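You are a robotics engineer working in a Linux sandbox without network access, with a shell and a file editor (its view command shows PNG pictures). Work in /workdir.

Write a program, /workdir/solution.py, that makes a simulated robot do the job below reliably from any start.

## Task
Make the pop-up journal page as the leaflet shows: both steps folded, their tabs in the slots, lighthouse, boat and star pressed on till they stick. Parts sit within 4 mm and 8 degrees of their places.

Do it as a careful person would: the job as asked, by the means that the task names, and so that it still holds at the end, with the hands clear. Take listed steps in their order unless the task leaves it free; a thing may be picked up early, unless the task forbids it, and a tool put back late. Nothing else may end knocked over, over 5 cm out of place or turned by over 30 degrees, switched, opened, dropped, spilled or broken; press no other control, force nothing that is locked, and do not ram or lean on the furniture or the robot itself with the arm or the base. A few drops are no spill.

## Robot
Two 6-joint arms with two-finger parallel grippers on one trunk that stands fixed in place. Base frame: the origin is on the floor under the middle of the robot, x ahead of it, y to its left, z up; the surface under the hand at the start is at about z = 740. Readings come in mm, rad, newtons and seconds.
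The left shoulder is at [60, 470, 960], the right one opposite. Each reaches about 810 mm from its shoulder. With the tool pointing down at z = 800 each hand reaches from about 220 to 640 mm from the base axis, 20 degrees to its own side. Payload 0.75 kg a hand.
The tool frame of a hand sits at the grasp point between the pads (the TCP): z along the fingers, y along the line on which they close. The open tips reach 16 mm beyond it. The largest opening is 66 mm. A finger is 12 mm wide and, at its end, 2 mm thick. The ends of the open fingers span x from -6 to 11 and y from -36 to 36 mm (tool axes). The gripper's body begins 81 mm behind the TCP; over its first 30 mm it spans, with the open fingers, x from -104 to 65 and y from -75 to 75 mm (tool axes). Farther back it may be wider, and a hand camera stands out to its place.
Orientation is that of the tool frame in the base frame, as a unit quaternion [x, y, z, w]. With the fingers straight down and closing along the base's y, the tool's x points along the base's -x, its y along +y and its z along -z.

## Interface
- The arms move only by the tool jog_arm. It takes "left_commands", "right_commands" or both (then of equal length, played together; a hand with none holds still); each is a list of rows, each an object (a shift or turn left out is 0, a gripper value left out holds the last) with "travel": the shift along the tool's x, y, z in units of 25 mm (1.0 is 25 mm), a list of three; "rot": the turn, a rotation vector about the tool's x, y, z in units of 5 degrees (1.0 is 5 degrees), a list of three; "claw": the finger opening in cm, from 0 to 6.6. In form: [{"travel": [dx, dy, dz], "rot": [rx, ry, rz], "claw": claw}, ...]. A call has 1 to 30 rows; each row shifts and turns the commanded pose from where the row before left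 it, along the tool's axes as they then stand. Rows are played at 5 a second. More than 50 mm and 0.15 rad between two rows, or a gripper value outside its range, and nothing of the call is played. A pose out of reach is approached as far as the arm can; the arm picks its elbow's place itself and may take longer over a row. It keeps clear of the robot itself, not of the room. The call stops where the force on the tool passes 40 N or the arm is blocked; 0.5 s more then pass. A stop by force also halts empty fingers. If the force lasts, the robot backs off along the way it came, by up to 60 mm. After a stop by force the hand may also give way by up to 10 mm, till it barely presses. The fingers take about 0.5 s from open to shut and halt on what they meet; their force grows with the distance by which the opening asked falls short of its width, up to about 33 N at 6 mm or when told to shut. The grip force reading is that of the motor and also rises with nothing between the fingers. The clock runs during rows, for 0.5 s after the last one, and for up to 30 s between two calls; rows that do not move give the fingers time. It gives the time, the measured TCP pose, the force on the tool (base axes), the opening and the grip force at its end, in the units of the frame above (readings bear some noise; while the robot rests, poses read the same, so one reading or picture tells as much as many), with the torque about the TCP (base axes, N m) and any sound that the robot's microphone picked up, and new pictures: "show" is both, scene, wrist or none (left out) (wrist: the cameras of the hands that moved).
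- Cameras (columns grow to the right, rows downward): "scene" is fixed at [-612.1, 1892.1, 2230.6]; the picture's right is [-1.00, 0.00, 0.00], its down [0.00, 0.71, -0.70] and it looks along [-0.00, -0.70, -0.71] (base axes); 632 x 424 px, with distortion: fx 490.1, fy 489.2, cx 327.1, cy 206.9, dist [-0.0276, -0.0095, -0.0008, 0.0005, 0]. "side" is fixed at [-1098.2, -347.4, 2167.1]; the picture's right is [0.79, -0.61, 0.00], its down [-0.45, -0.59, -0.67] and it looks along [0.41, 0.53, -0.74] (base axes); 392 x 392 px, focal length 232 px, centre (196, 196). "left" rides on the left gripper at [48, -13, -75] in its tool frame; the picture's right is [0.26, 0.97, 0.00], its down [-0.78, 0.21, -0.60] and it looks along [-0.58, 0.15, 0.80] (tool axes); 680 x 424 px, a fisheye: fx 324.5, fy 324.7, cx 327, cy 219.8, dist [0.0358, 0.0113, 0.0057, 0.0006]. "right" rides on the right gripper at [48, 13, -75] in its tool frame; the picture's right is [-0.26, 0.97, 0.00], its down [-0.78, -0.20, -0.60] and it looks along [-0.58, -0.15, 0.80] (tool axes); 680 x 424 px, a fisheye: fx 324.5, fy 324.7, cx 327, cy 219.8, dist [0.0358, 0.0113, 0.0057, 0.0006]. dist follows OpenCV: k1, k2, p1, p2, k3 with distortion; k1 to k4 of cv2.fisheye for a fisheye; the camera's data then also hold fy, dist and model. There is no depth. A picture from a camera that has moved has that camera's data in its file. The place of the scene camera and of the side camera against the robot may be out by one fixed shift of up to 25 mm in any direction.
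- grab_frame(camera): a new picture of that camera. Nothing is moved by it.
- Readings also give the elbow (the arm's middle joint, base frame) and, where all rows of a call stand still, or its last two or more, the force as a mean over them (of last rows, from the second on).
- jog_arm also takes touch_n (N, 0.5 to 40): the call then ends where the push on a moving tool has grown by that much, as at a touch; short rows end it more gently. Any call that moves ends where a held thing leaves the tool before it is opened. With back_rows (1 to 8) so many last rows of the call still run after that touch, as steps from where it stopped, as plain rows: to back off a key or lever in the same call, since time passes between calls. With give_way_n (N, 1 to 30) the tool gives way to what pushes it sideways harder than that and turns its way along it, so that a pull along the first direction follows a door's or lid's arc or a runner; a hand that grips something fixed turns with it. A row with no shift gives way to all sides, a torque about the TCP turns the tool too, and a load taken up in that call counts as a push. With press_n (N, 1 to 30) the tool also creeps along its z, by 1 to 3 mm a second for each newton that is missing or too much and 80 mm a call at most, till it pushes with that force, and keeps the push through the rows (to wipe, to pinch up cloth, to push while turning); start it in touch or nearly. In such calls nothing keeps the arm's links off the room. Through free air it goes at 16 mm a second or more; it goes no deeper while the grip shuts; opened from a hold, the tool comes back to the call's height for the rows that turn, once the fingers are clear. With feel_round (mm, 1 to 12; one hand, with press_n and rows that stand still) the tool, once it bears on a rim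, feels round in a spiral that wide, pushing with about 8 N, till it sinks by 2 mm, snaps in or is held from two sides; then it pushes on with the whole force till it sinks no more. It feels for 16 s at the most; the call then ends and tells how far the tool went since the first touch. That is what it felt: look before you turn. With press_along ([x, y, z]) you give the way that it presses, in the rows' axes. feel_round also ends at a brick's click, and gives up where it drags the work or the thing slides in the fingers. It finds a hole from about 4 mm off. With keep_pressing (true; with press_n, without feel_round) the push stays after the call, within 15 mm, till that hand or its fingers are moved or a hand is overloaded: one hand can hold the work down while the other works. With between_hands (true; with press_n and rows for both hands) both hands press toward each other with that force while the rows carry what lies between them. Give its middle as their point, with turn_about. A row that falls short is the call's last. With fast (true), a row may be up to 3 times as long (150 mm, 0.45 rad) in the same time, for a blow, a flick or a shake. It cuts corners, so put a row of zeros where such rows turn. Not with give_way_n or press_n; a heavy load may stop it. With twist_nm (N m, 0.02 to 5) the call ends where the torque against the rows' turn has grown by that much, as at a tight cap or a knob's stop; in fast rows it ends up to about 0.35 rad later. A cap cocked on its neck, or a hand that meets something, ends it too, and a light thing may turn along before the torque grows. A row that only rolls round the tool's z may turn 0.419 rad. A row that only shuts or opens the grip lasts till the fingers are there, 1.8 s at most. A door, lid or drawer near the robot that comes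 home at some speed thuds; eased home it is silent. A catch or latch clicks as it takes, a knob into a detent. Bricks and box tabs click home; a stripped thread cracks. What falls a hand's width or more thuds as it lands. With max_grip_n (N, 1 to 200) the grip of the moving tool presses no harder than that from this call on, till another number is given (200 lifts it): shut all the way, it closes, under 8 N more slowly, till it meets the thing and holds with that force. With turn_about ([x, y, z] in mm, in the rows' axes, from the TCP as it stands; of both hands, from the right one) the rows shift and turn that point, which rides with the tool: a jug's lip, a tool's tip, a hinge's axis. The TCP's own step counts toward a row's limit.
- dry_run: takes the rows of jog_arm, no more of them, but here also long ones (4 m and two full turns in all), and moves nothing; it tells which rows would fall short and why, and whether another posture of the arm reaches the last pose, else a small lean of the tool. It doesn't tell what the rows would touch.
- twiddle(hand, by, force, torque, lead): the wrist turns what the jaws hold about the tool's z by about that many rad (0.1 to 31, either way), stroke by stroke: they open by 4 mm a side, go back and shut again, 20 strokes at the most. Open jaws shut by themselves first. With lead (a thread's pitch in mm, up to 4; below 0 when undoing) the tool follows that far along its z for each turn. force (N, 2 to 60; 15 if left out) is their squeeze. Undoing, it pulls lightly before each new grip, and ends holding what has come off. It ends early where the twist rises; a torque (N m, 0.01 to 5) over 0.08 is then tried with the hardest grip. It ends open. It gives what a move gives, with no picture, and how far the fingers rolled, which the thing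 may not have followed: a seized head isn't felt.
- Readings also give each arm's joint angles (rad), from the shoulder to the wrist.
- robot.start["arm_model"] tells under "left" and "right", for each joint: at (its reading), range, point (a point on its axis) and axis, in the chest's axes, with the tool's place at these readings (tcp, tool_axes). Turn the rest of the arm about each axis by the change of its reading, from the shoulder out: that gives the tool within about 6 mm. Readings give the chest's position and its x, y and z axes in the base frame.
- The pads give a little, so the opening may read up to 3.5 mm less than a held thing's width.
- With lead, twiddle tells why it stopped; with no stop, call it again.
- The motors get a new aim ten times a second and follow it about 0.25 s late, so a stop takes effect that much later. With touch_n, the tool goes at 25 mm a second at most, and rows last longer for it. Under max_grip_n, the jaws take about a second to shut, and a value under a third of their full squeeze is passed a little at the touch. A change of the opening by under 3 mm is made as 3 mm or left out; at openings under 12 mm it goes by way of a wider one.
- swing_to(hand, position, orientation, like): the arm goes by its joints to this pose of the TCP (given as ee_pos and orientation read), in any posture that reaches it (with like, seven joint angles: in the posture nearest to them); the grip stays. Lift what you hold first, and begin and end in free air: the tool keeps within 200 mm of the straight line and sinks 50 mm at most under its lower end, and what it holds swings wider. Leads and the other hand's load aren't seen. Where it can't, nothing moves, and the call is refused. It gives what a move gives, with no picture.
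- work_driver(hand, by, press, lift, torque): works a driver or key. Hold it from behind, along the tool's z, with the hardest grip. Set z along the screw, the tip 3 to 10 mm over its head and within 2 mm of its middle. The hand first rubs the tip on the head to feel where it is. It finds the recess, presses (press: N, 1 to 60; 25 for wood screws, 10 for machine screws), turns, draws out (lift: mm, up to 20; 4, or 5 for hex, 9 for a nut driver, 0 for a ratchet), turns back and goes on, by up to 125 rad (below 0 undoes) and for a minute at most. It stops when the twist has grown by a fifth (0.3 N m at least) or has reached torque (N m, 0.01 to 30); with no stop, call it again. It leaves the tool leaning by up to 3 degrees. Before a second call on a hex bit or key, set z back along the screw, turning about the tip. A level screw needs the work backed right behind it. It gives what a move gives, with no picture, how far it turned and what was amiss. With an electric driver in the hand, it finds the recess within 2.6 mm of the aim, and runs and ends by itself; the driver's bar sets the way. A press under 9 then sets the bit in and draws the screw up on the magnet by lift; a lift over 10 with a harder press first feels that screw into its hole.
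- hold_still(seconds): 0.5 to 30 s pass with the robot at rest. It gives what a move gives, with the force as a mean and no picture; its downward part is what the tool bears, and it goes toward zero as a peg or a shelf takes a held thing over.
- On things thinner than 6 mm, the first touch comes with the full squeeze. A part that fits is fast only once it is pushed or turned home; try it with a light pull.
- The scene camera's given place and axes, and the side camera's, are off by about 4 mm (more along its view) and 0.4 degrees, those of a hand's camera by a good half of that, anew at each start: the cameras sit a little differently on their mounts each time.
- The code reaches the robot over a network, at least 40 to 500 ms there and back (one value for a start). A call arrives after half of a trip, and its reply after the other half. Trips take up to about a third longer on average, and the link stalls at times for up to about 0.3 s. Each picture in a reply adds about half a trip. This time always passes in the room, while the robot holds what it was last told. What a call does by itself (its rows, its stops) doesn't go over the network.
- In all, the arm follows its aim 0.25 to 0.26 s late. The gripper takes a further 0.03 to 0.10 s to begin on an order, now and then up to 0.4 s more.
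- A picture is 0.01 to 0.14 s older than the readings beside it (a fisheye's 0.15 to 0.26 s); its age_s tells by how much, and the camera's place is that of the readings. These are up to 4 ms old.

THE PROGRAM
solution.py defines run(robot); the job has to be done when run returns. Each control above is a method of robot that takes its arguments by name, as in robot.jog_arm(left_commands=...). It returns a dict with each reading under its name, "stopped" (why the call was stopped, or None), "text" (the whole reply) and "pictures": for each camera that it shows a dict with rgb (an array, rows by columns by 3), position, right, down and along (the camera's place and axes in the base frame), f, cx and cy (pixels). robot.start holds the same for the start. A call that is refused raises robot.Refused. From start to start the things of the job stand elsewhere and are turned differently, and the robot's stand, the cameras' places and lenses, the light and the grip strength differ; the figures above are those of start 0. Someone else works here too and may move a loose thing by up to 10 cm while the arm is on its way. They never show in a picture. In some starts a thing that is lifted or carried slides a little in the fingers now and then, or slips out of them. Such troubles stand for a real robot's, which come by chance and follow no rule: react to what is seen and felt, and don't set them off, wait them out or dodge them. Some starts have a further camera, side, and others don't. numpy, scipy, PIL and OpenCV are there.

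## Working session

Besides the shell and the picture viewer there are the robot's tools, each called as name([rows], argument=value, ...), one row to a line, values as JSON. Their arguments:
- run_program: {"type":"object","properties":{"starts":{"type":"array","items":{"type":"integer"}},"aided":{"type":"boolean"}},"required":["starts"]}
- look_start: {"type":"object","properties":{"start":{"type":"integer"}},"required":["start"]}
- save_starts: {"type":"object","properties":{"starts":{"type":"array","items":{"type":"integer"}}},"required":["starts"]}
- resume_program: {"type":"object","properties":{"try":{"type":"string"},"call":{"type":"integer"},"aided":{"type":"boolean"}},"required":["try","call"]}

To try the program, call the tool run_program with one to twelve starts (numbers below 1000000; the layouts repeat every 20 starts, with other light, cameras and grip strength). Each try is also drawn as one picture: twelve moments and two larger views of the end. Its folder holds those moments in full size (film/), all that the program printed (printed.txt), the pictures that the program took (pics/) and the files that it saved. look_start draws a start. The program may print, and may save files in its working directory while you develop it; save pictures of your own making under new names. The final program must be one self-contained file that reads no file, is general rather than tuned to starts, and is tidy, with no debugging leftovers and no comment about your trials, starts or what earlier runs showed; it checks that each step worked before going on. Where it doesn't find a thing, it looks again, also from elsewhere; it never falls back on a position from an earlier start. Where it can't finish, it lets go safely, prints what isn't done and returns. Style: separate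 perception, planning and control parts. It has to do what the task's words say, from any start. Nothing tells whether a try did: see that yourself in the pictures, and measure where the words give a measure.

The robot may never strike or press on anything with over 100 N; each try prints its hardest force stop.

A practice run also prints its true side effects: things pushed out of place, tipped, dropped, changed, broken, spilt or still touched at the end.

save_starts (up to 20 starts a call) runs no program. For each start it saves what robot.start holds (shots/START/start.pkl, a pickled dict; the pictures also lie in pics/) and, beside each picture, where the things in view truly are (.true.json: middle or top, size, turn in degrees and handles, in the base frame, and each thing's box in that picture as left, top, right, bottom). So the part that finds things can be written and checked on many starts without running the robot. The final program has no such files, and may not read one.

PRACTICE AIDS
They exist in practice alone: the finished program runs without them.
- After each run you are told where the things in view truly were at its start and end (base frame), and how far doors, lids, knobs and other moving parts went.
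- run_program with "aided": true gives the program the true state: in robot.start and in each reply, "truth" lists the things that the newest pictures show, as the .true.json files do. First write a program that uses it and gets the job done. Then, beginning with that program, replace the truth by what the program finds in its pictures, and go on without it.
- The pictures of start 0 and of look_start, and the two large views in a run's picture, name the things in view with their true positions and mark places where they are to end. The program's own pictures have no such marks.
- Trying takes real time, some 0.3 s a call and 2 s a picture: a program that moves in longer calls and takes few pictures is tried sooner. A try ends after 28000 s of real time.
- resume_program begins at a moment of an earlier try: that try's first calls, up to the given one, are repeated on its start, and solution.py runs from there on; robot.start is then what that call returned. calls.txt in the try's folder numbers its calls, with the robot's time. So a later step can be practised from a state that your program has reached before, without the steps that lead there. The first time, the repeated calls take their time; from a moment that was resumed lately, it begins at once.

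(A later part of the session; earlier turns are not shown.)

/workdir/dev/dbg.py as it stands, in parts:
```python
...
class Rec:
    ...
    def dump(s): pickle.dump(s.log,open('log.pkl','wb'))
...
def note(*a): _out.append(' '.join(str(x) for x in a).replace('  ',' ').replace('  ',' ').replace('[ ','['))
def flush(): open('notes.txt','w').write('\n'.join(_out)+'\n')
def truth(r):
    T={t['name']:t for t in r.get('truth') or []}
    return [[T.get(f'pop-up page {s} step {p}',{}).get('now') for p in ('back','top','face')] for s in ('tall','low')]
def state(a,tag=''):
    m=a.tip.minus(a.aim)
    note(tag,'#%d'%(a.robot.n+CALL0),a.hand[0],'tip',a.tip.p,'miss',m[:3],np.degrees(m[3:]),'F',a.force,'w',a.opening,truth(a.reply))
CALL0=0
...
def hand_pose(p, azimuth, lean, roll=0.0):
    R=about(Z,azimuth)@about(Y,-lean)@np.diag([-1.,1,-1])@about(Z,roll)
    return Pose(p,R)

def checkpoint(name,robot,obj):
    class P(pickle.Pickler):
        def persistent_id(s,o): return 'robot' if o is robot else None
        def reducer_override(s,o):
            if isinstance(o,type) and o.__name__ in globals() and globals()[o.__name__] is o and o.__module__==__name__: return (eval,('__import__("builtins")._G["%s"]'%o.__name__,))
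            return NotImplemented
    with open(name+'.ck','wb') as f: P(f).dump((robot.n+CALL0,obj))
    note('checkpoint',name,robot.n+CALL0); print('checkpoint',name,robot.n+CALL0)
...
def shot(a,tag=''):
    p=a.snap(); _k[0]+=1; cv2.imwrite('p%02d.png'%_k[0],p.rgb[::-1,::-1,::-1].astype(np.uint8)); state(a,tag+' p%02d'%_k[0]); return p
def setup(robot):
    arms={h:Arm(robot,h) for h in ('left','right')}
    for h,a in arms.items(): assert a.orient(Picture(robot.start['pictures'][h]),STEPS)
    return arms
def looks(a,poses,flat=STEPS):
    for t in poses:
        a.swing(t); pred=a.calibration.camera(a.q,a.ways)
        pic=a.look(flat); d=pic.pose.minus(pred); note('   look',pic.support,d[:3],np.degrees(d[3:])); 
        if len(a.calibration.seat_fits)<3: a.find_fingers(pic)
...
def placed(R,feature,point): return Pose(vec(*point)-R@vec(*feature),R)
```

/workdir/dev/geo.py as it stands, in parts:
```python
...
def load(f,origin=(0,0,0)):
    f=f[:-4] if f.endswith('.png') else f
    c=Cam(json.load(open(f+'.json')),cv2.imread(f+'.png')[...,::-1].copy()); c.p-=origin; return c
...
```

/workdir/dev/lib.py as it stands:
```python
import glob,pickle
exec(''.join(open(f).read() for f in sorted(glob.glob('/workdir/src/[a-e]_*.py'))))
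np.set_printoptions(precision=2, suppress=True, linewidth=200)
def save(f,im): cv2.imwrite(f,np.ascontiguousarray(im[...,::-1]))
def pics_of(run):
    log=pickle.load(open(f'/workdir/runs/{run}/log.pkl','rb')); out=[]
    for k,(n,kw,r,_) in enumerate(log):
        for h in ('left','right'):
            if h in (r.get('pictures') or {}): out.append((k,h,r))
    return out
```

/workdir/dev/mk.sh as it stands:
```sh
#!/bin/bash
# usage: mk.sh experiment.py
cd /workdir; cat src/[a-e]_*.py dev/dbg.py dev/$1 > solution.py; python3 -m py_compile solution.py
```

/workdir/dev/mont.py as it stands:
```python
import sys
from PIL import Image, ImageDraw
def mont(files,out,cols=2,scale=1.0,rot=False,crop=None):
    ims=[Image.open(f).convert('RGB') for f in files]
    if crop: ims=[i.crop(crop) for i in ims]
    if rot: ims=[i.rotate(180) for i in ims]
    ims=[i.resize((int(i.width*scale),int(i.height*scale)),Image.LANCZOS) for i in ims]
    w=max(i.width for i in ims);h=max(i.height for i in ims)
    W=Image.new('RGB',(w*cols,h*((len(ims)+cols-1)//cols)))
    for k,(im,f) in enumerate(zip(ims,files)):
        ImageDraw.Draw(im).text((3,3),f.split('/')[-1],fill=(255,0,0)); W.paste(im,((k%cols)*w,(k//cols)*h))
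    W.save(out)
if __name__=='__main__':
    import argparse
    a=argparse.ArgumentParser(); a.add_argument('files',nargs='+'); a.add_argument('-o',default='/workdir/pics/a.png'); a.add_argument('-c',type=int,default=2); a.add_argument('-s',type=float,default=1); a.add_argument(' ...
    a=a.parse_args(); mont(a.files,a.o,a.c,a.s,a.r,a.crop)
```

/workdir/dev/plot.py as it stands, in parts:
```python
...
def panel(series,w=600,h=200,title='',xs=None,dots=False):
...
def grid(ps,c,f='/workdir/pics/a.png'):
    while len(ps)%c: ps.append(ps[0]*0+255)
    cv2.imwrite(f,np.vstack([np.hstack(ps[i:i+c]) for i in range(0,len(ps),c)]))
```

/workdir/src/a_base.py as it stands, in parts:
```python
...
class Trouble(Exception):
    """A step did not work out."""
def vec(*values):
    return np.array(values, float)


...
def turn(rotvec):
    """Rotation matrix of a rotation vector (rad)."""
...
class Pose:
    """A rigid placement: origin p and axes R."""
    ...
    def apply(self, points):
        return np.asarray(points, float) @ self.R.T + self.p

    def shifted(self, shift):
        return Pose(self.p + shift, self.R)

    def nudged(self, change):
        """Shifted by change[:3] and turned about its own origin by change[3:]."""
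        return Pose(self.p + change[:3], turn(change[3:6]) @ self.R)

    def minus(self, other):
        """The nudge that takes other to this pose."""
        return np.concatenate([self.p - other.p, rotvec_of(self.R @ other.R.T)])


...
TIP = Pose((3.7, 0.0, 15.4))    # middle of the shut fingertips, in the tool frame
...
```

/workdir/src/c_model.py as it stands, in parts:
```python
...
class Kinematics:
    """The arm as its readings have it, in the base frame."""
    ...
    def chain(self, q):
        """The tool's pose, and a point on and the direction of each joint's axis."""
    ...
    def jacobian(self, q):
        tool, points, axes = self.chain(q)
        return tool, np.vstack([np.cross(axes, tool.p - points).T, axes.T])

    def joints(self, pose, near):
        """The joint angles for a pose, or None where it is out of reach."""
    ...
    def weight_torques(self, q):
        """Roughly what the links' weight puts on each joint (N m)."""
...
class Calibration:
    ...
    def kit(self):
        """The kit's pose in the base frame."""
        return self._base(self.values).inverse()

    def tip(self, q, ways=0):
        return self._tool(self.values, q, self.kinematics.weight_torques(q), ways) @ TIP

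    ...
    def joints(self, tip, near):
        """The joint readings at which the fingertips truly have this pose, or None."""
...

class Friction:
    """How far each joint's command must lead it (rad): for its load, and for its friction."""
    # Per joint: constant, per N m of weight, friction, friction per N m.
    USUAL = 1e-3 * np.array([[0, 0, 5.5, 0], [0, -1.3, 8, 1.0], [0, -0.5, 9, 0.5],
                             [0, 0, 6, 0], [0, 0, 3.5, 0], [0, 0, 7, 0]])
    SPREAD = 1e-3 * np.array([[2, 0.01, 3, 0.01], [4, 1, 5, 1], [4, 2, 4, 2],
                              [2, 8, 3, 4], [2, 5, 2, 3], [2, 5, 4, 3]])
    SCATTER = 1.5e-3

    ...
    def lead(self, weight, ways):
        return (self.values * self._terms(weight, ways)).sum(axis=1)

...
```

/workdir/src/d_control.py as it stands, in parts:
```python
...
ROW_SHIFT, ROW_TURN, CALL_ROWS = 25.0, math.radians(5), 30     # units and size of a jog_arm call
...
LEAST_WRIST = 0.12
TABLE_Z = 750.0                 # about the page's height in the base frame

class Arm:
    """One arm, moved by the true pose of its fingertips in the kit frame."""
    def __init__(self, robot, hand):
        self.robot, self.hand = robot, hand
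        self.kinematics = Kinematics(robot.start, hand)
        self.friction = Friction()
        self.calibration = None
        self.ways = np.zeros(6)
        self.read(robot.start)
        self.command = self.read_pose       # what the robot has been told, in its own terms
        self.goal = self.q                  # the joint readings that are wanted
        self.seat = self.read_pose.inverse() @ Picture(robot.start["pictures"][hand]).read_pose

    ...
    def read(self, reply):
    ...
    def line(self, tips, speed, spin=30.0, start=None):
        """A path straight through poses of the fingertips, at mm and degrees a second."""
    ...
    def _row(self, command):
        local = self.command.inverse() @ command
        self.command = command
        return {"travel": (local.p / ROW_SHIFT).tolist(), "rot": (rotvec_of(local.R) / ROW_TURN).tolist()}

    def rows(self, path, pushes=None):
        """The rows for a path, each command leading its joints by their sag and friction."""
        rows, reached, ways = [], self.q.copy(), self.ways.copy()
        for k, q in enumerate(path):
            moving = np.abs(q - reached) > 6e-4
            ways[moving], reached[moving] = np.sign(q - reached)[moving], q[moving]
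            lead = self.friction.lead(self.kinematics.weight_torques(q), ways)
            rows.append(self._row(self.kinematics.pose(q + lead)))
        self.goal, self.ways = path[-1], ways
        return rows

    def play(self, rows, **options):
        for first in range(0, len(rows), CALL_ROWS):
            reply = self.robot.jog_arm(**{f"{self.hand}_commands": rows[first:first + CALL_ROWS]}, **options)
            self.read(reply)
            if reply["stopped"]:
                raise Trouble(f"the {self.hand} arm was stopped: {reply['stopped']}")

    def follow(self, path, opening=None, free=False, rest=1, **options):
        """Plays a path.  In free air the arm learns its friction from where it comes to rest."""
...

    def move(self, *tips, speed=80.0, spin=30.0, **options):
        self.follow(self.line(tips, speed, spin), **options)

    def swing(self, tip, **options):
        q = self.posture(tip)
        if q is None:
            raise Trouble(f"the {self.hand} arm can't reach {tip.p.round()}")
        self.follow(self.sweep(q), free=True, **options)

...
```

```bash
cd /workdir/dev; cat > t4.py <<'E'
from lib import *
log=pickle.load(open(f'../runs/006_start0/log.pkl','rb'))
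class Rb: start=log[0][2]
h='left'
a=Arm(Rb,h); cmd=a.read_pose
for k,(n,kw,r,_) in enumerate(log[1:48],1):
    if n!='jog_arm' or h+'_commands' not in kw: continue
    for row in kw[h+'_commands']:
        cmd=cmd@Pose(np.array(row.get('travel',[0,0,0]))*25,turn(np.array(row.get('rot',[0,0,0]))*ROW_TURN))
    a.read(r); q2=a.kinematics.joints(cmd,a.q); _,J=a.kinematics.jacobian(a.q)
    tau=J.T@np.r_[a.force/1e3,r[h+'_torque']]
    if k>11 and k<41: print(k,'lead',((q2-a.q)*1e3).round(1),'tau',-tau,'M',r[h+'_torque'])
print(log[26][2]['text'])
E
python3 t4.py | sed 's/  */ /g'
```

```text
12 lead [ 3.7 -3.2 18.1 4.3 -1.1 -5.6] tau [-0.3 1.06 0.81 -0.11 0.24 -0.03] M [-0.01, -0.06, 0.03]
13 lead [ 6.9 -3.9 18.6 1.6 -6.6 -4. ] tau [-0. 0.8 0.86 -0.06 0.34 -0.05] M [-0.02, 0.0, 0.05]
14 lead [ 7.6 -3.8 17.4 1.6 -7. -4.2] tau [ 0.01 0.39 0.01 -0.06 -0.12 -0.04] M [-0.04, 0.0, 0.04]
15 lead [ 8.1 -4.3 17.8 1.2 -9.8 -4.1] tau [-0.13 0.31 0.01 -0.12 -0.09 -0.05] M [-0.05, 0.0, 0.05]
16 lead [ 4.9 -20.7 16.4 5. -12.8 -4. ] tau [-0.06 -0.57 -0.07 -0.03 0.19 0.02] M [-0.06, -0.01, -0.02]
17 lead [ -3.1 -21.1 1.2 9.7 -8.5 -5.3] tau [ 0.09 -0.78 -0.5 0.1 -0.09 0.03] M [0.05, -0.01, -0.03]
18 lead [-0.3 -0.5 14.8 3. -6. 0.7] tau [ 0.16 0.18 -0.08 0.12 -0.08 0.05] M [-0.02, -0.07, -0.05]
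19 lead [ -0.7 -2.4 7.3 7.8 -15. -0.2] tau [ 0.09 -0.36 -1.44 0.03 -0.91 0.02] M [-0.03, 0.0, -0.02]
20 lead [-0. -2.9 18.7 5.2 -7. 0.3] tau [-0.01 0.85 0.53 -0.01 0.06 -0.01] M [0.02, 0.01, 0.01]
21 lead [ 0.4 -2.8 18.5 3.8 -12.5 0.3] tau [-0.07 -0.22 -0.58 -0.02 -0.33 0.02] M [-0.02, 0.0, -0.02]
22 lead [ 3.3 -1. 17.6 10.3 -15.3 -1.3] tau [ 0.65 2.19 0.9 0.21 -0.18 0.01] M [0.03, 0.06, -0.01]
23 lead [ 3. 2.7 18. 11.4 -19.1 -1.6] tau [ 0.22 3.83 1.09 0.11 -0.69 0.06] M [0.08, 0.13, -0.06]
24 lead [ 4.2 7. 17.2 6.4 -17.9 -2.4] tau [-0.04 4.41 1.23 0.01 -0.8 -0. ] M [0.14, 0.11, 0.0]
25 lead [ 4. 15.1 16.7 0.9 -23.7 -5. ] tau [ 0.13 6.11 1.92 0.02 -0.93 -0. ] M [0.11, 0.17, 0.0]
26 lead [ 4.1 23.3 16.2 0.7 -30.3 2.9] tau [ 0.26 6.9 0.99 0.04 -1.95 0.01] M [0.14, 0.28, -0.01]
27 lead [ 3.1 22.9 16.9 3.9 -30.3 1.4] tau [-0.01 7.62 0.79 -0.06 -2.33 0.08] M [0.05, 0.3, -0.08]
28 lead [ 3.4 22.5 18.3 4. -30.8 1.5] tau [-0.04 7.74 0.73 -0.11 -2.41 0.03] M [0.04, 0.28, -0.03]
29 lead [ 3.1 -12.5 18.8 10.1 -8.7 -4.7] tau [ 0.32 1.84 1.76 0.09 0.57 -0. ] M [0.03, 0.07, 0.0]
30 lead [ 3.1 -21.2 11.7 7.8 -0.5 -7.5] tau [ 0.06 -0.43 0.86 0.01 0.82 -0.02] M [-0.03, -0.06, 0.02]
31 lead [ 2.8 -28.6 5.1 8.7 -8.7 -9.1] tau [-0.04 -1.2 -0.79 0.03 -0.11 0.05] M [-0.03, -0.03, -0.05]
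32 lead [ 2.5 -23.7 14.3 6.6 -4. -4.1] tau [ 0.53 -0.1 1.32 0.18 1.04 0.02] M [-0.05, -0.04, -0.02]
33 lead [ -1.3 -22.8 2.1 7.1 -8.5 -4.9] tau [-0.16 -0.62 0.08 -0.02 0.25 0.01] M [0.06, 0.02, -0.01]
34 lead [ 2.9 -12.7 25. 10.3 -22.5 -2.2] tau [-0.14 -0.82 -1.78 -0.02 -1.33 0.07] M [-0.03, -0.01, -0.07]
35 lead [ 3. -30.5 32.4 5.7 -17.4 -2.8] tau [-0.34 0.48 1.56 -0.09 1.23 -0.02] M [0.1, 0.05, 0.02]
36 lead [ 2.8 -37.8 34.1 4.3 -14.7 -3. ] tau [-0.03 0.46 1.5 -0.01 1.25 0. ] M [-0.03, -0.03, 0.0]
37 lead [ 2.4 -41.3 34.6 6.2 -17.5 -3.3] tau [-0.11 -0.03 1.59 -0.06 1.54 0.03] M [-0.01, 0.05, -0.03]
38 lead [ -0.6 -38. 27. 11.1 -13.8 -3.3] tau [0.03 0.36 1.52 0. 1.29 0.01] M [-0.01, 0.01, -0.01]
39 lead [-0.8 -6.1 9.8 8.3 -9.8 -3.1] tau [ 0.14 -0.77 -1.8 0.08 -1.35 -0.01] M [0.0, -0.06, 0.01]
40 lead [ -0.7 -6.7 10.9 8.3 -10.3 -3.1] tau [ 0.56 -0.77 -1.71 0.19 -1.28 -0. ] M [-0.01, -0.01, 0.0]
t: 41.8
left_ee_pos: [446.2, 160.0, 764.7]
left_orientation: [0.012, 1.0, -0.002, -0.001]
left_contact_force: [-6.1, 5.6, 17.8]
left_torque: [0.14, 0.28, -0.01]
left_grip_width: 0.0
left_grip_force: 25.9
left_joint angles: [0.675, 0.757, 0.0, 1.424, 0.005, 0.958, 0.646]
left_elbow: [255.0, 314.0, 1137.1]
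right_ee_pos: [308.3, -301.5, 1019.7]
right_orientation: [-0.05, 0.998, -0.008, 0.022]
right_contact_force: [0.9, 0.5, 0.9]
right_torque: [-0.02, 0.01, -0.03]
right_grip_width: 66.0
right_grip_force: 0.0
right_joint angles: [0.621, -0.202, 0.0, 1.93, -0.038, 1.386, 0.527]
right_elbow: [57.9, -471.0, 1265.9]
left joints allow a turn about the tool's z of: [3.665, -2.269]
chest position: [-0.3, 0.2, 960.3]
chest axes: [[1.0, 0.0, 0.0004], [0.0, 1.0, 0.0], [-0.0004, 0.0, 1.0]]
```

```bash
cd /workdir; cat > dev/e8.py <<'E'
def body(robot):
    arms=setup(robot); rng=np.random.default_rng(2); D=[]
    for h,sg in (('right',-1),('left',1)):
        a=arms[h]; t=a.read_pose.shifted((0,0,10))
        r=robot.swing_to(hand=h,position=t.p.tolist(),orientation=Rotation.from_matrix(t.R).as_quat().tolist()); a.read(r); a.command=t; a.goal=a.q
        note(h,r['t'],a.read_pose.minus(t)*[1,1,1,1e3,1e3,1e3],a.lead()*1e3)
        if h=='right': a.swing(hand_pose((30,-330,250),0,0)); continue
        for c in (hand_pose((0,60,60),0,0),hand_pose((210,58,40),0,0),hand_pose((210,82,40),-90,38,-20),hand_pose((30,60,120),-40,30,50),hand_pose((140,220,100),0,40,90)):
            a.swing(c)
            for i in range(22):
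                amp=rng.choice([2,5,15]); t=c.nudged(np.r_[rng.normal(size=3)*amp*0.6,rng.normal(size=3)*amp*0.002])
                path=a.line([t],rng.choice([8,20,60])); q0=a.q.copy(); c0=a.kinematics.joints(a.command,a.q)
                a.follow(path,rest=0); D.append((q0,c0,a.q.copy(),a.kinematics.joints(a.command,a.q),len(path),a.ways.copy(),a.goal.copy()))
                if i%7==6:
                    q0=a.q.copy(); a.play([{}]*10); note('creep',(a.q-q0)*1e3)
    pickle.dump(D,open('D.pkl','wb'))
E
dev/mk.sh e8.py
```

```text
(no output)
```

run_program(starts=[0])

```text
start 0: the program ran to its end; ended at 247 s after 133 calls; force stops 0; side effects: none; picture: runs/009_start0/film.png
truly, at the start (base frame, mm): gummed lighthouse cutout middle [302.0, 250.0, 796.0], turned -90.0 degrees; gummed boat cutout middle [300.0, -190.0, 783.0], turned -90.0 degrees; gummed paper star middle [400.0, 250.0, 779.0], turned -90.0 degrees; pop-up page low step back middle [341.0, -22.0, 750.0], turned to 0.1 degrees (shut 90.0, open 0.0); pop-up page middle [252.0, 30.0, 750.0], turned -90.0 degrees; pop-up page low step top middle [386.0, -22.0, 750.0], turned to 0.0 degrees (shut 90.0, open 0.0); pop-up project board middle [330.0, 30.0, 759.0], turned -90.0 degrees; pop-up page tall step back middle [348.0, 88.0, 750.0], turned to 0.1 degrees (shut 90.0, open 0.0); pop-up page low step face middle [431.0, -22.0, 750.0], turned to 0.0 degrees (shut 90.0, open 0.0); pop-up page tall step top middle [393.0, 88.0, 750.0], turned to 0.0 degrees (shut 90.0, open 0.0); pop-up page tall step face middle [438.0, 88.0, 750.0], turned to 0.0 degrees (shut 90.0, open 0.0); cotton cloth middle [498.0, 569.0, 759.0], its own corners [[570.0, 681.0,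 755.0], [473.0, 645.0, 741.0], [364.0, 637.0, 741.0], [544.0, 463.0, 741.0]], 31% lying open; pop-up leaflet middle [613.0, 28.0, 873.0], turned -90.0 degrees
truly, at the end (base frame, mm): gummed lighthouse cutout middle [302.0, 250.0, 796.0], turned -90.0 degrees; gummed boat cutout middle [300.0, -190.0, 783.0], turned -90.0 degrees; gummed paper star middle [400.0, 250.0, 779.0], turned -90.0 degrees; pop-up page tall step top middle [393.0, 88.0, 750.0], turned to 0.0 degrees (shut 90.0, open 0.0); pop-up page tall step back middle [348.0, 88.0, 750.0], turned to 0.1 degrees (shut 90.0, open 0.0); pop-up page tall step face middle [438.0, 88.0, 750.0], turned to 0.0 degrees (shut 90.0, open 0.0); pop-up project board middle [330.0, 30.0, 759.0], turned -90.0 degrees; pop-up page middle [252.0, 30.0, 750.0], turned -90.0 degrees; pop-up page low step top middle [386.0, -22.0, 750.0], turned to 0.0 degrees (shut 90.0, open 0.0); pop-up page low step back middle [341.0, -22.0, 750.0], turned to 0.1 degrees (shut 90.0, open 0.0); pop-up page low step face middle [431.0, -22.0, 750.0], turned to 0.0 degrees (shut 90.0, open 0.0); pop-up leaflet middle [613.0, 28.0, 873.0], turned -90.0 degrees; cotton cloth middle [498.0, 569.0, 759.0], its own corners [[570.0, 681.0, 755.0], [473.0, 645.0, 741.0], [364.0, 637.0, 741.0], [544.0, 463.0, 741.0]], 31% lying open
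truly, parts that move: pop-up page low step back turns from 90 (shut) to 0 (open) degrees: 0.1 at the start, 0.1 to 0.1 on the way, 0.1 at the end; pop-up page low step top turns from 90 (shut) to 0 (open) degrees: 0 at the start, 0 to 0 on the way, 0 at the end; pop-up page tall step back turns from 90 (shut) to 0 (open) degrees: 0.1 at the start, 0.1 to 0.1 on the way, 0.1 at the end; pop-up page low step face turns from 90 (shut) to 0 (open) degrees: 0 at the start, 0 to 0 on the way, 0 at the end; pop-up page tall step top turns from 90 (shut) to 0 (open) degrees: 0 at the start, 0 to 0 on the way, 0 at the end; pop-up page tall step face turns from 90 (shut) to 0 (open) degrees: 0 at the start, 0 to 0 on the way, 0 at the end
```

```bash
cd /workdir/dev; head -8 ../runs/009_start0/notes.txt; cat plot.py | head -30; cat > t5.py <<'E'
from lib import *
from plot import *
D=pickle.load(open('../runs/009_start0/D.pkl','rb'))
q0,c0,q1,c1=[np.array([d[i] for d in D]) for i in range(4)]
W=1500;H=160; im=np.full((H*6,W,3),255,np.uint8)
for j in range(6):
    for v in (-20,-10,0,10,20): cv2.line(im,(0,int(H*j+H/2-v*2.5)),(W,int(H*j+H/2-v*2.5)),(200,200,200) if v else (0,0,0))
    for k in range(len(D)):
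        dq=(q1[k,j]-q0[k,j])*1e3; col=(255,0,0) if dq>1.5 else (0,0,255) if dq<-1.5 else (150,150,150)
        cv2.circle(im,(int(20+k*13),int(H*j+H/2-(c1[k,j]-q1[k,j])*2500)),int(2+min(4,abs(dq)/8)),col,-1)
for k in range(0,111,22): cv2.line(im,(int(14+k*13),0),(int(14+k*13),H*6),(0,160,0))
save('../pics/a.png',im); print(q1[::22])
E
python3 t5.py
```

```text
right 1.2 [-1. -1.3 -9.5 -22. 11.9 2. ] [-0.4 -8.5 -18.6 -0.5 0.5 1.4]
left 5.4 [-3.4 1.6 -7.7 10.1 20. 2. ] [0.2 -5.3 -19.4 -0.6 2. -1. ]
creep [1.1 -0.7 -1.5 -0.4 0.3 -0.2]
creep [-0.7 -0.6 -0.3 -0.1 -0.6 0.5]
creep [-0.1 0.3 0.7 -0. -0.1 -0. ]
creep [3.2 -2.4 -1.1 -2.5 -0.2 2.2]
creep [0.4 0.4 -0.9 -0.2 0. 1.4]
creep [-0.1 1.6 -3.4 1.7 -0.4 -0.7]
import numpy as np, cv2
COL=[(200,0,0),(0,0,220),(0,150,0),(0,140,220),(160,0,160),(90,90,90)]
def panel(series,w=600,h=200,title='',xs=None,dots=False):
    im=np.full((h,w,3),255,np.uint8); ys=np.concatenate([np.asarray(s,float) for s in series]); lo,hi=np.nanmin(ys),np.nanmax(ys); hi+=1e-9
    if xs is None: xs=[np.arange(len(s)) for s in series]
    xa=np.concatenate(xs); x0,x1=xa.min(),xa.max()+1e-9
    Y=lambda y:(h-12-(np.asarray(y,float)-lo)/(hi-lo)*(h-26)); X=lambda x:35+(np.asarray(x,float)-x0)/(x1-x0)*(w-42)
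    st=10**np.floor(np.log10((hi-lo)/2.5)); st*= 1 if (hi-lo)/st<8 else (2 if (hi-lo)/st<16 else 5)
    for y in np.arange(np.ceil(lo/st)*st,hi,st):
        cv2.line(im,(35,int(Y(y))),(w,int(Y(y))),(220,220,220)); cv2.putText(im,'%g'%round(y,4),(0,int(Y(y))+4),0,.35,(0,0,0))
    for k,(s,x) in enumerate(zip(series,xs)):
        P=np.c_[X(x),Y(s)].astype(np.int32)
        if not dots: cv2.polylines(im,[P],False,COL[k%6],1,cv2.LINE_AA)
        for p in P: cv2.circle(im,tuple(map(int,p)),2 if dots else 1,COL[k%6],-1)
    cv2.putText(im,title+'  x:%.3g..%.3g'%(x0,x1),(40,10),0,.4,(0,0,0)); return im
def grid(ps,c,f='/workdir/pics/a.png'):
    while len(ps)%c: ps.append(ps[0]*0+255)
    cv2.imwrite(f,np.vstack([np.hstack(ps[i:i+c]) for i in range(0,len(ps),c)]))
[[ 1.12  0.51  1.73  0.01  0.96  1.08]
 [ 0.77  0.88  1.02 -0.    1.24  0.72]
 [ 0.5   0.71  1.52  0.87  0.8  -1.36]
 [ 1.16  0.15  2.1  -0.51  0.46 -0.03]
 [ 0.87  0.15  2.31 -1.32  0.54  0.42]]
```

View /workdir/pics/a.png

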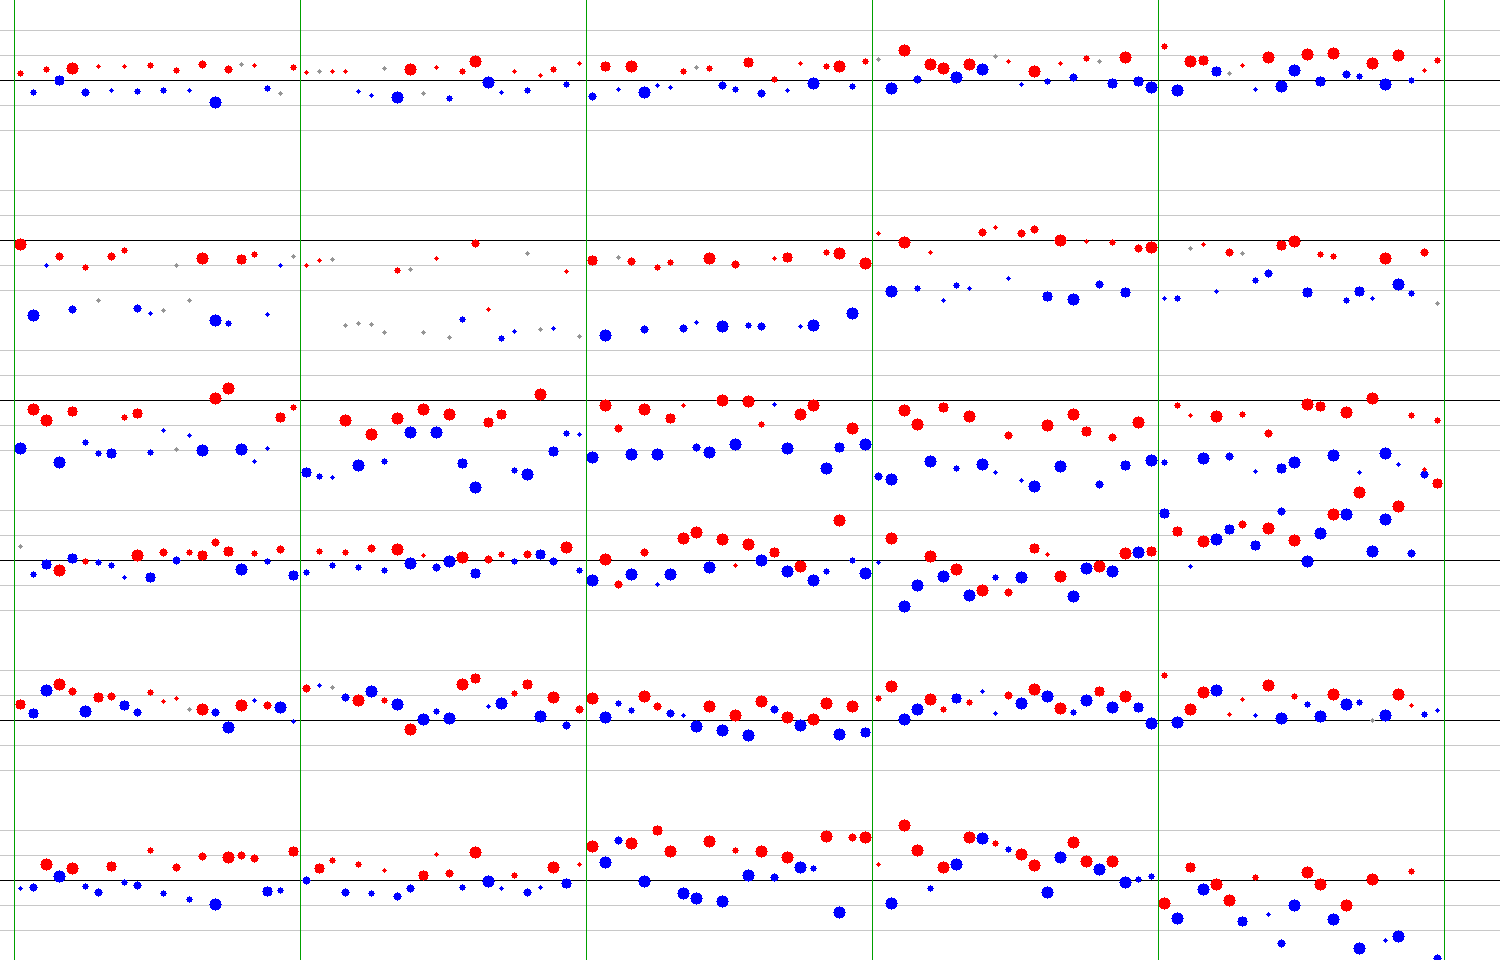

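```bash
cd /workdir/dev; cat > t6.py <<'E'
from lib import *
from plot import *
D=pickle.load(open('../runs/009_start0/D.pkl','rb'))
log=pickle.load(open(f'../runs/009_start0/log.pkl','rb')); K=Kinematics(log[0][2],'left')
q0,c0,q1,c1=[np.array([d[i] for d in D]) for i in range(4)]
ways=np.array([d[5] for d in D]); Wt=np.array([K.weight_torques(q) for q in q1]); lead=c1-q1; res=lead.copy()
for j in range(6):
    A=np.c_[Wt[:,j],ways[:,j]] if j not in(1,) else np.c_[Wt[:,j],ways[:,j],ways[:,j]*np.abs(Wt[:,j])]
    c=np.linalg.lstsq(A,lead[:,j],rcond=None)[0]; res[:,j]-=A@c; print(j,c*1e3,res[:,j].std()*1e3,Wt[::22,j])
C=np.array([K.jacobian(q)[1]@r for q,r in zip(q1,res)])
print(np.corrcoef(res.T)); print(C.std(0)*[1,1,1,1e3,1e3,1e3],np.diff(C,axis=0).std(0)*[1,1,1,1e3,1e3,1e3])
grid([panel([C[:,i]*(1 if i<3 else 1e3)],w=700,h=180,title='xyzXYZ'[i]) for i in (0,3,1,4,2,5)],2)
E
python3 t6.py
```

```text
0 [0.   4.38] 2.6914723731006274 [0. 0. 0. 0. 0.]
1 [-2.55  4.05  1.09] 3.4052101050202452 [6.82 8.86 7.87 5.26 4.69]
2 [-4.78  8.68] 5.067521407321298 [2.89 3.55 3.13 3.24 2.66]
3 [17.44  3.37] 7.971322573963935 [ 0.04  0.04 -0.3   0.09  0.18]
4 [16.89  2.67] 4.286045569397318 [-0.01  0.05 -0.04  0.27 -0.13]
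5 [169.51   6.25] 7.609317397796978 [-0.   -0.    0.01 -0.02 -0.04]
[[ 1.    0.23 -0.28  0.02  0.1   0.14]
 [ 0.23  1.   -0.5  -0.35  0.07  0.35]
 [-0.28 -0.5   1.   -0.04 -0.47 -0.03]
 [ 0.02 -0.35 -0.04  1.    0.25 -0.84]
 [ 0.1   0.07 -0.47  0.25  1.   -0.3 ]
 [ 0.14  0.35 -0.03 -0.84 -0.3   1.  ]]
[0.94 1.46 1.4  4.93 4.29 3.13] [1.16 1.2  1.78 4.6  4.19 3.87]
```

View /workdir/pics/a.png

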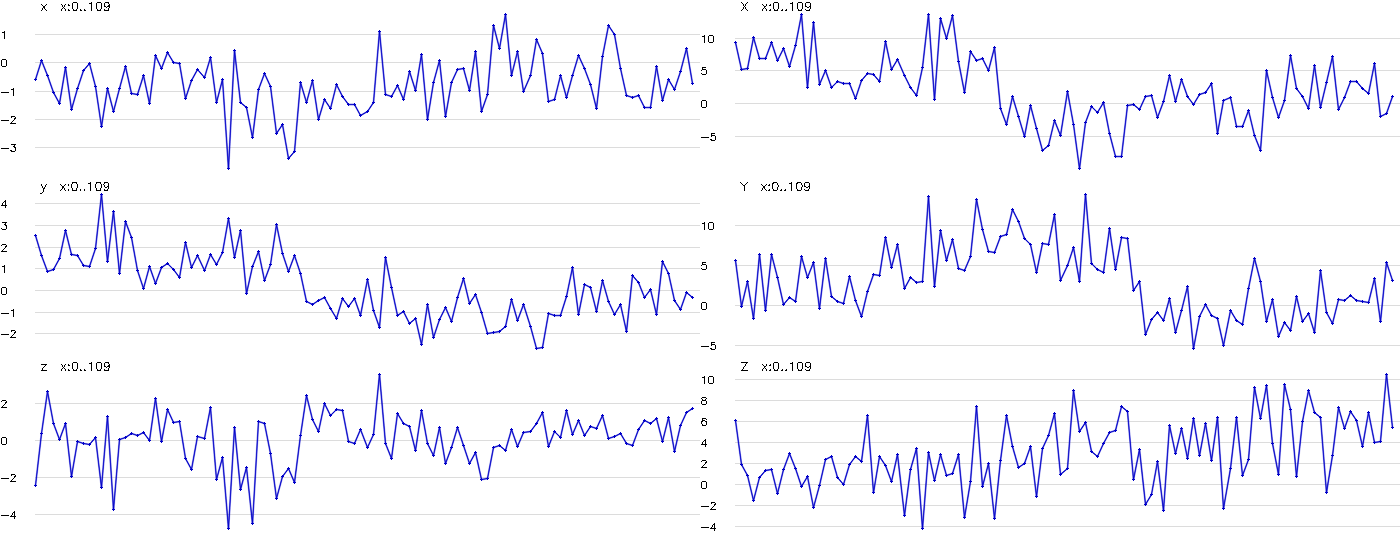

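```bash
cd /workdir; python3 - <<'E'
s=open('/workdir/src/c_model.py').read()
i=s.index('class Friction:')
s=s[:i]+'''class Servos:
    """How far each joint's command must lead it (rad) for its weight, its friction and a push."""
    STIFFNESS = vec(43, 265, 227, 78, 37, 10.4)             # N m per rad
    SAG = 1e-3 * vec(0, -2.55, -4.8, 0, 0, 0)               # per N m of weight
    FRICTION = 1e-3 * vec(4.4, 4.0, 8.7, 3.4, 2.7, 6.2)
    LOAD_FRICTION = 1e-3 * vec(0, 1.1, 0, 0, 0, 0)          # per N m of weight

    @classmethod
    def lead(cls, weight, ways, torques):
        return cls.SAG * weight + ways * (cls.FRICTION + cls.LOAD_FRICTION * np.abs(weight)) + torques / cls.STIFFNESS
'''
open('/workdir/src/c_model.py','w').write(s)
s=open('/workdir/src/d_control.py').read()
s=s.replace("        self.friction = Friction()\n","")
s=s.replace('''        self.seat = self.read_pose''','''        self.bias = np.zeros(6)             # what the commands lack beyond the servos' model
        self.push = np.zeros(3)             # the force that the fingertips are to exert
        self.seat = self.read_pose''')
i=s.index('    def rows(self, path'); j=s.index('    def move(self, *tips')
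s=s[:i]+'''    def rows(self, path, push):
        """The rows for a path, over which the fingertips' push changes evenly to the one given."""
        rows, reached = [], self.goal.copy()
        for k, q in enumerate(path, 1):
            moving = np.abs(q - reached) > 5e-4
            self.ways[moving], reached[moving] = np.sign(q - reached)[moving], q[moving]
            tool, points, axes = self.kinematics.chain(q)
            force = self.calibration.kit().R @ (self.push + (push - self.push) * k / len(path))
            torques = 1e-3 * np.cross(axes, tool.apply(TIP.p) - points) @ force
            lead = Servos.lead(self.kinematics.weight_torques(q), self.ways, torques)
            rows.append(self._row(self.kinematics.pose(q + lead).nudged(self.bias)))
        self.goal, self.push = path[-1], push
        return rows

    def play(self, rows, **options):
        for first in range(0, len(rows), CALL_ROWS):
            reply = self.robot.jog_arm(**{f"{self.hand}_commands": rows[first:first + CALL_ROWS]}, **options)
            self.read(reply)
            if reply["stopped"]:
                raise Trouble(f"the {self.hand} arm was stopped: {reply['stopped']}")

    def follow(self, path, push=(0, 0, 0), opening=None, free=False, **options):
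        """Plays a path.  In free air the arm learns its bias from where it comes to rest."""
        rows = self.rows(path, vec(*push)) + [{}]
        if opening is not None:
            rows[0]["claw"] = opening / 10
        self.play(rows, **options)
        if free:
            self.bias += 0.5 * np.clip(self.kinematics.pose(self.goal).minus(self.read_pose), -MOST_BIAS, MOST_BIAS)

    def restart(self):
        """Tells the robot anew where the hand is to be, so that its command is known."""
        pose = self.read_pose.shifted((0, 0, 10))
        self.read(self.robot.swing_to(hand=self.hand, position=pose.p.tolist(),
                                      orientation=Rotation.from_matrix(pose.R).as_quat().tolist()))
        self.command, self.goal, self.push = pose, self.q, np.zeros(3)

    def settle(self, within=1.0, axes=(1, 1, 1), tries=8):
        """Makes up, in free air, for what the last move fell short or overshot by."""
        aim, goal = self.aim, self.goal
        for k in range(tries):
            if np.linalg.norm((self.tip.p - aim.p) * axes) < within * (1 + k / tries):
                return
            self.goal = self.q
            self.follow([goal], free=True)

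'''+s[j:]
s=s.replace("TABLE_Z = 750.0","MOST_BIAS = vec(4, 4, 4, 0.02, 0.02, 0.02)      # learnt from one move\nTABLE_Z = 750.0")
open('/workdir/src/d_control.py','w').write(s)
s=open('/workdir/dev/dbg.py').read()
s=s.replace("    return arms\n","    for a in arms.values(): a.restart()\n    return arms\n")
open('/workdir/dev/dbg.py','w').write(s)
E
cat > dev/e9.py <<'E'
def body(robot):
    arms=setup(robot); L,R=arms['left'],arms['right']
    L.swing(hand_pose((30,330,250),0,0))
    looks(R,[hand_pose((20,-60,120),0,0),hand_pose((100,-90,100),90,30),hand_pose((30,0,60),90,30)])
    R.swing(hand_pose((30,-330,250),0,0))
    looks(L,[hand_pose((20,60,120),0,0),hand_pose((100,90,100),-90,30),hand_pose((170,80,60),-90,35,-20)])
    R.swing(hand_pose((25,-10,60),90,30))
    RR=hand_pose((0,0,0),90,30).R
    R.move(placed(RR,(4.9,0,0),(25,0,8)),free=True); state(R); R.settle(); state(R); R.move(placed(RR,(4.9,0,0),(25,0,-1)),speed=15); state(R); R.follow([R.goal]*3,push=(0,0,-10)); state(R,'hold')
    RL=hand_pose((0,0,0),-90,38,-20).R
    def at(x,z,y=82): return placed(RL,(4.9,33,0),(x,y,z))
    def st(tag): shot(L,tag); note('      ',L.tip.apply((4.9,33,0)))
    L.move(at(215,5),free=True); state(L); L.settle(); st('above')
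    L.move(at(215,-2),speed=10,push=(0,0,-3)); st('down'); 
    checkpoint('down',robot,arms)
    L.move(at(210,-2),speed=5,push=(-3,0,-3)); st('push')
    for x,z in ((210,0),(210,3),(209,8),(206,15),(202,22),(197,30),(190,40),(180,50)):
        L.move(at(x,z),speed=10,push=(-3,0,0) if z<10 else (-1,0,0)); st('lift')
    shot(R)
    checkpoint('up',robot,arms)
    L.move(at(220,50),speed=20); st('off'); shot(R)
E
dev/mk.sh e9.py
```

```text
(no output)
```

run_program(starts=[0], aided=true)

```text
start 0: the program ran to its end; ended at 84 s after 50 calls; force stops 0; side effects: popup page is still touched; picture: runs/010_start0/film.png
truly, at the start (base frame, mm): gummed lighthouse cutout middle [302.0, 250.0, 796.0], turned -90.0 degrees; gummed boat cutout middle [300.0, -190.0, 783.0], turned -90.0 degrees; gummed paper star middle [400.0, 250.0, 779.0], turned -90.0 degrees; pop-up page low step back middle [341.0, -22.0, 750.0], turned to 0.1 degrees (shut 90.0, open 0.0); pop-up page middle [252.0, 30.0, 750.0], turned -90.0 degrees; pop-up page low step top middle [386.0, -22.0, 750.0], turned to 0.0 degrees (shut 90.0, open 0.0); pop-up project board middle [330.0, 30.0, 759.0], turned -90.0 degrees; pop-up page tall step back middle [348.0, 88.0, 750.0], turned to 0.1 degrees (shut 90.0, open 0.0); pop-up page low step face middle [431.0, -22.0, 750.0], turned to 0.0 degrees (shut 90.0, open 0.0); pop-up page tall step top middle [393.0, 88.0, 750.0], turned to 0.0 degrees (shut 90.0, open 0.0); pop-up page tall step face middle [438.0, 88.0, 750.0], turned to 0.0 degrees (shut 90.0, open 0.0); cotton cloth middle [498.0, 569.0, 759.0], its own corners [[570.0, 681.0, 755.0], [473.0, 645.0, 741.0], [364.0, 637.0, 741.0], [544.0,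 463.0, 741.0]], 31% lying open; pop-up leaflet middle [613.0, 28.0, 873.0], turned -90.0 degrees
truly, at the end (base frame, mm): gummed lighthouse cutout middle [303.0, 250.0, 796.0], turned -90.0 degrees; gummed boat cutout middle [300.0, -190.0, 783.0], turned -90.0 degrees; gummed paper star middle [400.0, 250.0, 779.0], turned -90.0 degrees; pop-up page middle [252.0, 31.0, 750.0], turned -90.0 degrees; pop-up project board middle [330.0, 30.0, 759.0], turned -90.0 degrees; pop-up page tall step face middle [437.0, 90.0, 752.0], turned to 3.9 degrees (shut 90.0, open 0.0); pop-up page low step back middle [341.0, -21.0, 750.0], turned to 0.1 degrees (shut 90.0, open 0.0); pop-up page tall step back middle [347.0, 89.0, 750.0], turned to 0.0 degrees (shut 90.0, open 0.0); pop-up page tall step top middle [392.0, 89.0, 750.0], turned to 0.7 degrees (shut 90.0, open 0.0); pop-up page low step top middle [386.0, -21.0, 750.0], turned to 0.0 degrees (shut 90.0, open 0.0); pop-up page low step face middle [430.0, -20.0, 750.0], turned to 0.0 degrees (shut 90.0, open 0.0); pop-up leaflet middle [613.0, 28.0, 873.0], turned -90.0 degrees
truly, parts that move: pop-up page low step back turns from 90 (shut) to 0 (open) degrees: 0.1 at the start, 0.1 to 0.1 on the way, 0.1 at the end; pop-up page low step top turns from 90 (shut) to 0 (open) degrees: 0 at the start, 0 to 0 on the way, 0 at the end; pop-up page tall step back turns from 90 (shut) to 0 (open) degrees: 0.1 at the start, 0 to 2.7 on the way, 0 at the end; pop-up page low step face turns from 90 (shut) to 0 (open) degrees: 0 at the start, 0 to 0 on the way, 0 at the end; pop-up page tall step top turns from 90 (shut) to 0 (open) degrees: 0 at the start, 0 to 15.5 on the way, 0.7 at the end; pop-up page tall step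 face turns from 90 (shut) to 0 (open) degrees: 0 at the start, 0 to 15.5 on the way, 3.9 at the end
checkpoint down 26
checkpoint up 47
```

```bash
cd /workdir; sed -i "s/'miss',m\[:3\],np.degrees(m\[3:\]),'F'/'miss',m[:3],'F'/" dev/dbg.py; cut -c1-150 runs/010_start0/notes.txt | tail -n +7; python3 dev/mont.py runs/010_start0/p0[3-8].png -c 3 -s 1.2 --crop 200 80 600 320
```

```text
 #19 r tip [23.9 5.1 10.6] miss [-1.1 0.9 0.1] [0. 0.3 -0.2] F [-1.7 -3. 2.6] w 66.0 [[0.1, 0.0, 0.0], [0.1, 0.0, 0.0]]
 #20 r tip [25.7 4.1 10.5] miss [0.7 -0.2 0. ] [0.2 0.2 -0.1] F [1.2 3.9 -1.7] w 66.0 [[0.1, 0.0, 0.0], [0.1, 0.0, 0.0]]
 #21 r tip [27.4 4.5 2.7] miss [2.4 0.3 1.2] [-0.3 0.1 0.1] F [-1.8 -2.9 2.1] w 66.0 [[0.1, 0.0, 0.0], [0.1, 0.0, 0.0]]
hold #22 r tip [27.8 5.8 2.2] miss [2.8 1.5 0.7] [0.2 0.3 -0.1] F [-2.2 -3.1 14.7] w 66.0 [[0.1, 0.0, 0.0], [0.1, 0.0, 0.0]]
 #23 l tip [185.8 68.9 15.2] miss [0.2 -0.6 0.4] [0.2 -0. -0.1] F [-3.9 2.3 1.9] w 66.0 [[0.1, 0.0, 0.0], [0.1, 0.0, 0.0]]
above p01 #24 l tip [186. 68.8 15.3] miss [0.3 -0.7 0.5] [0.2 -0. -0.1] F [-2.7 2.5 1.3] w 66.0 [[0.1, 0.0, 0.0], [0.1, 0.0, 0.0]]
  [215.4 81.3 5.5]
down p02 #26 l tip [187.6 68.2 8.8] miss [1.9 -1.3 1. ] [-0.3 -0.4 0. ] F [-2.5 1.5 4.2] w 65.6 [[0.1, 0.0, 0.0], [0.1, 0.0, 0.0]]
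  [217. 80.7 -0.9]
checkpoint down 26
push p03 #29 l tip [180.2 68.7 8.7] miss [-0.5 -0.8 0.9] [0.1 -0.4 -0.6] F [7.6 0.4 -0.7] w 66.0 [[0.0, 0.0, 0.0], [0.1, 0.0, 0.0]]
  [209.7 80.9 -0.9]
lift p04 #31 l tip [180. 69.1 10.4] miss [-0.6 -0.4 0.6] [0.2 0. -0.1] F [7.8 0.7 -3. ] w 66.0 [[0.5, 0.4, 0.0], [0.1, 0.0, 0.0]]
  [209.4 81.6 0.6]
lift p05 #33 l tip [180.3 69.1 13.5] miss [-0.4 -0.4 0.7] [0.2 0.1 -0.1] F [8.8 0.4 -1.6] w 66.0 [[0.5, 1.7, 1.4], [0.1, 0.0, 0.0]]
  [209.6 81.6 3.7]
lift p06 #35 l tip [179.2 69.3 20.2] miss [-0.5 -0.2 2.5] [0. 0. -0.2] F [7.9 -1. -1.6] w 66.0 [[0.0, 4.8, 4.8], [0.1, 0.0, 0.0]]
  [208.6 81.7 10.5]
lift p07 #37 l tip [178.7 69.1 26.7] miss [2. -0.4 1.9] [-0.2 -0.2 0.3] F [7.4 -1.5 -1.6] w 66.0 [[1.5, 6.5, 5.3], [0.1, 0.0, 0.0]]
  [208. 81.8 17. ]
lift p08 #39 l tip [176.6 69.3 34.2] miss [3.9 -0.2 2.4] [-0.3 -0.6 0.2] F [6.3 -2.5 -1.8] w 66.0 [[2.5, 8.6, 7.7], [0.1, 0.0, 0.0]]
  [205.9 81.9 24.6]
lift p09 #41 l tip [171.5 69.5 44.3] miss [3.8 0. 4.6] [-0.4 -0.7 0.3] F [7.6 -1.9 -0.7] w 66.0 [[-0.0, 15.5, 15.5], [0.1, 0.0, 0.0]]
  [200.9 82.1 34.8]
lift p10 #43 l tip [155.5 66.6 48.2] miss [-5.2 -2.9 -1.5] [0. 0.3 -0.6] F [3.2 -2.2 -3.2] w 66.0 [[0.0, 0.7, 3.9], [0.1, 0.0, 0.0]]
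  [184.9 78.8 38.3]
lift p11 #45 l tip [147. 67.1 57.5] miss [-3.7 -2.4 -2.2] [-0. 0.4 -0.7] F [2.6 -2.4 -1.3] w 66.0 [[0.0, 0.7, 3.9], [0.1, 0.0, 0.0]]
  [176.4 79.2 47.6]
 p12 #47 r tip [27.3 6.5 2.5] miss [2.3 2.3 1. ] [0.2 0.3 0.3] F [-2.4 -3.9 14.1] w 66.0 [[0.0, 0.7, 3.9], [0.1, 0.0, 0.0]]
checkpoint up 47
off p13 #49 l tip [191. 70.4 59.5] miss [0.4 1. -0.3] [0.1 0.2 0.2] F [-2.9 2.1 2.5] w 66.0 [[0.0, 0.7, 3.9], [0.1, 0.0, 0.0]]
  [220.3 83.1 49.7]
 p14 #50 r tip [27.4 6.6 2.5] miss [2.4 2.4 1. ] [0.2 0.3 0.3] F [-1.7 -2.7 14.2] w 66.0 [[0.0, 0.7, 3.9], [0.1, 0.0, 0.0]]
```

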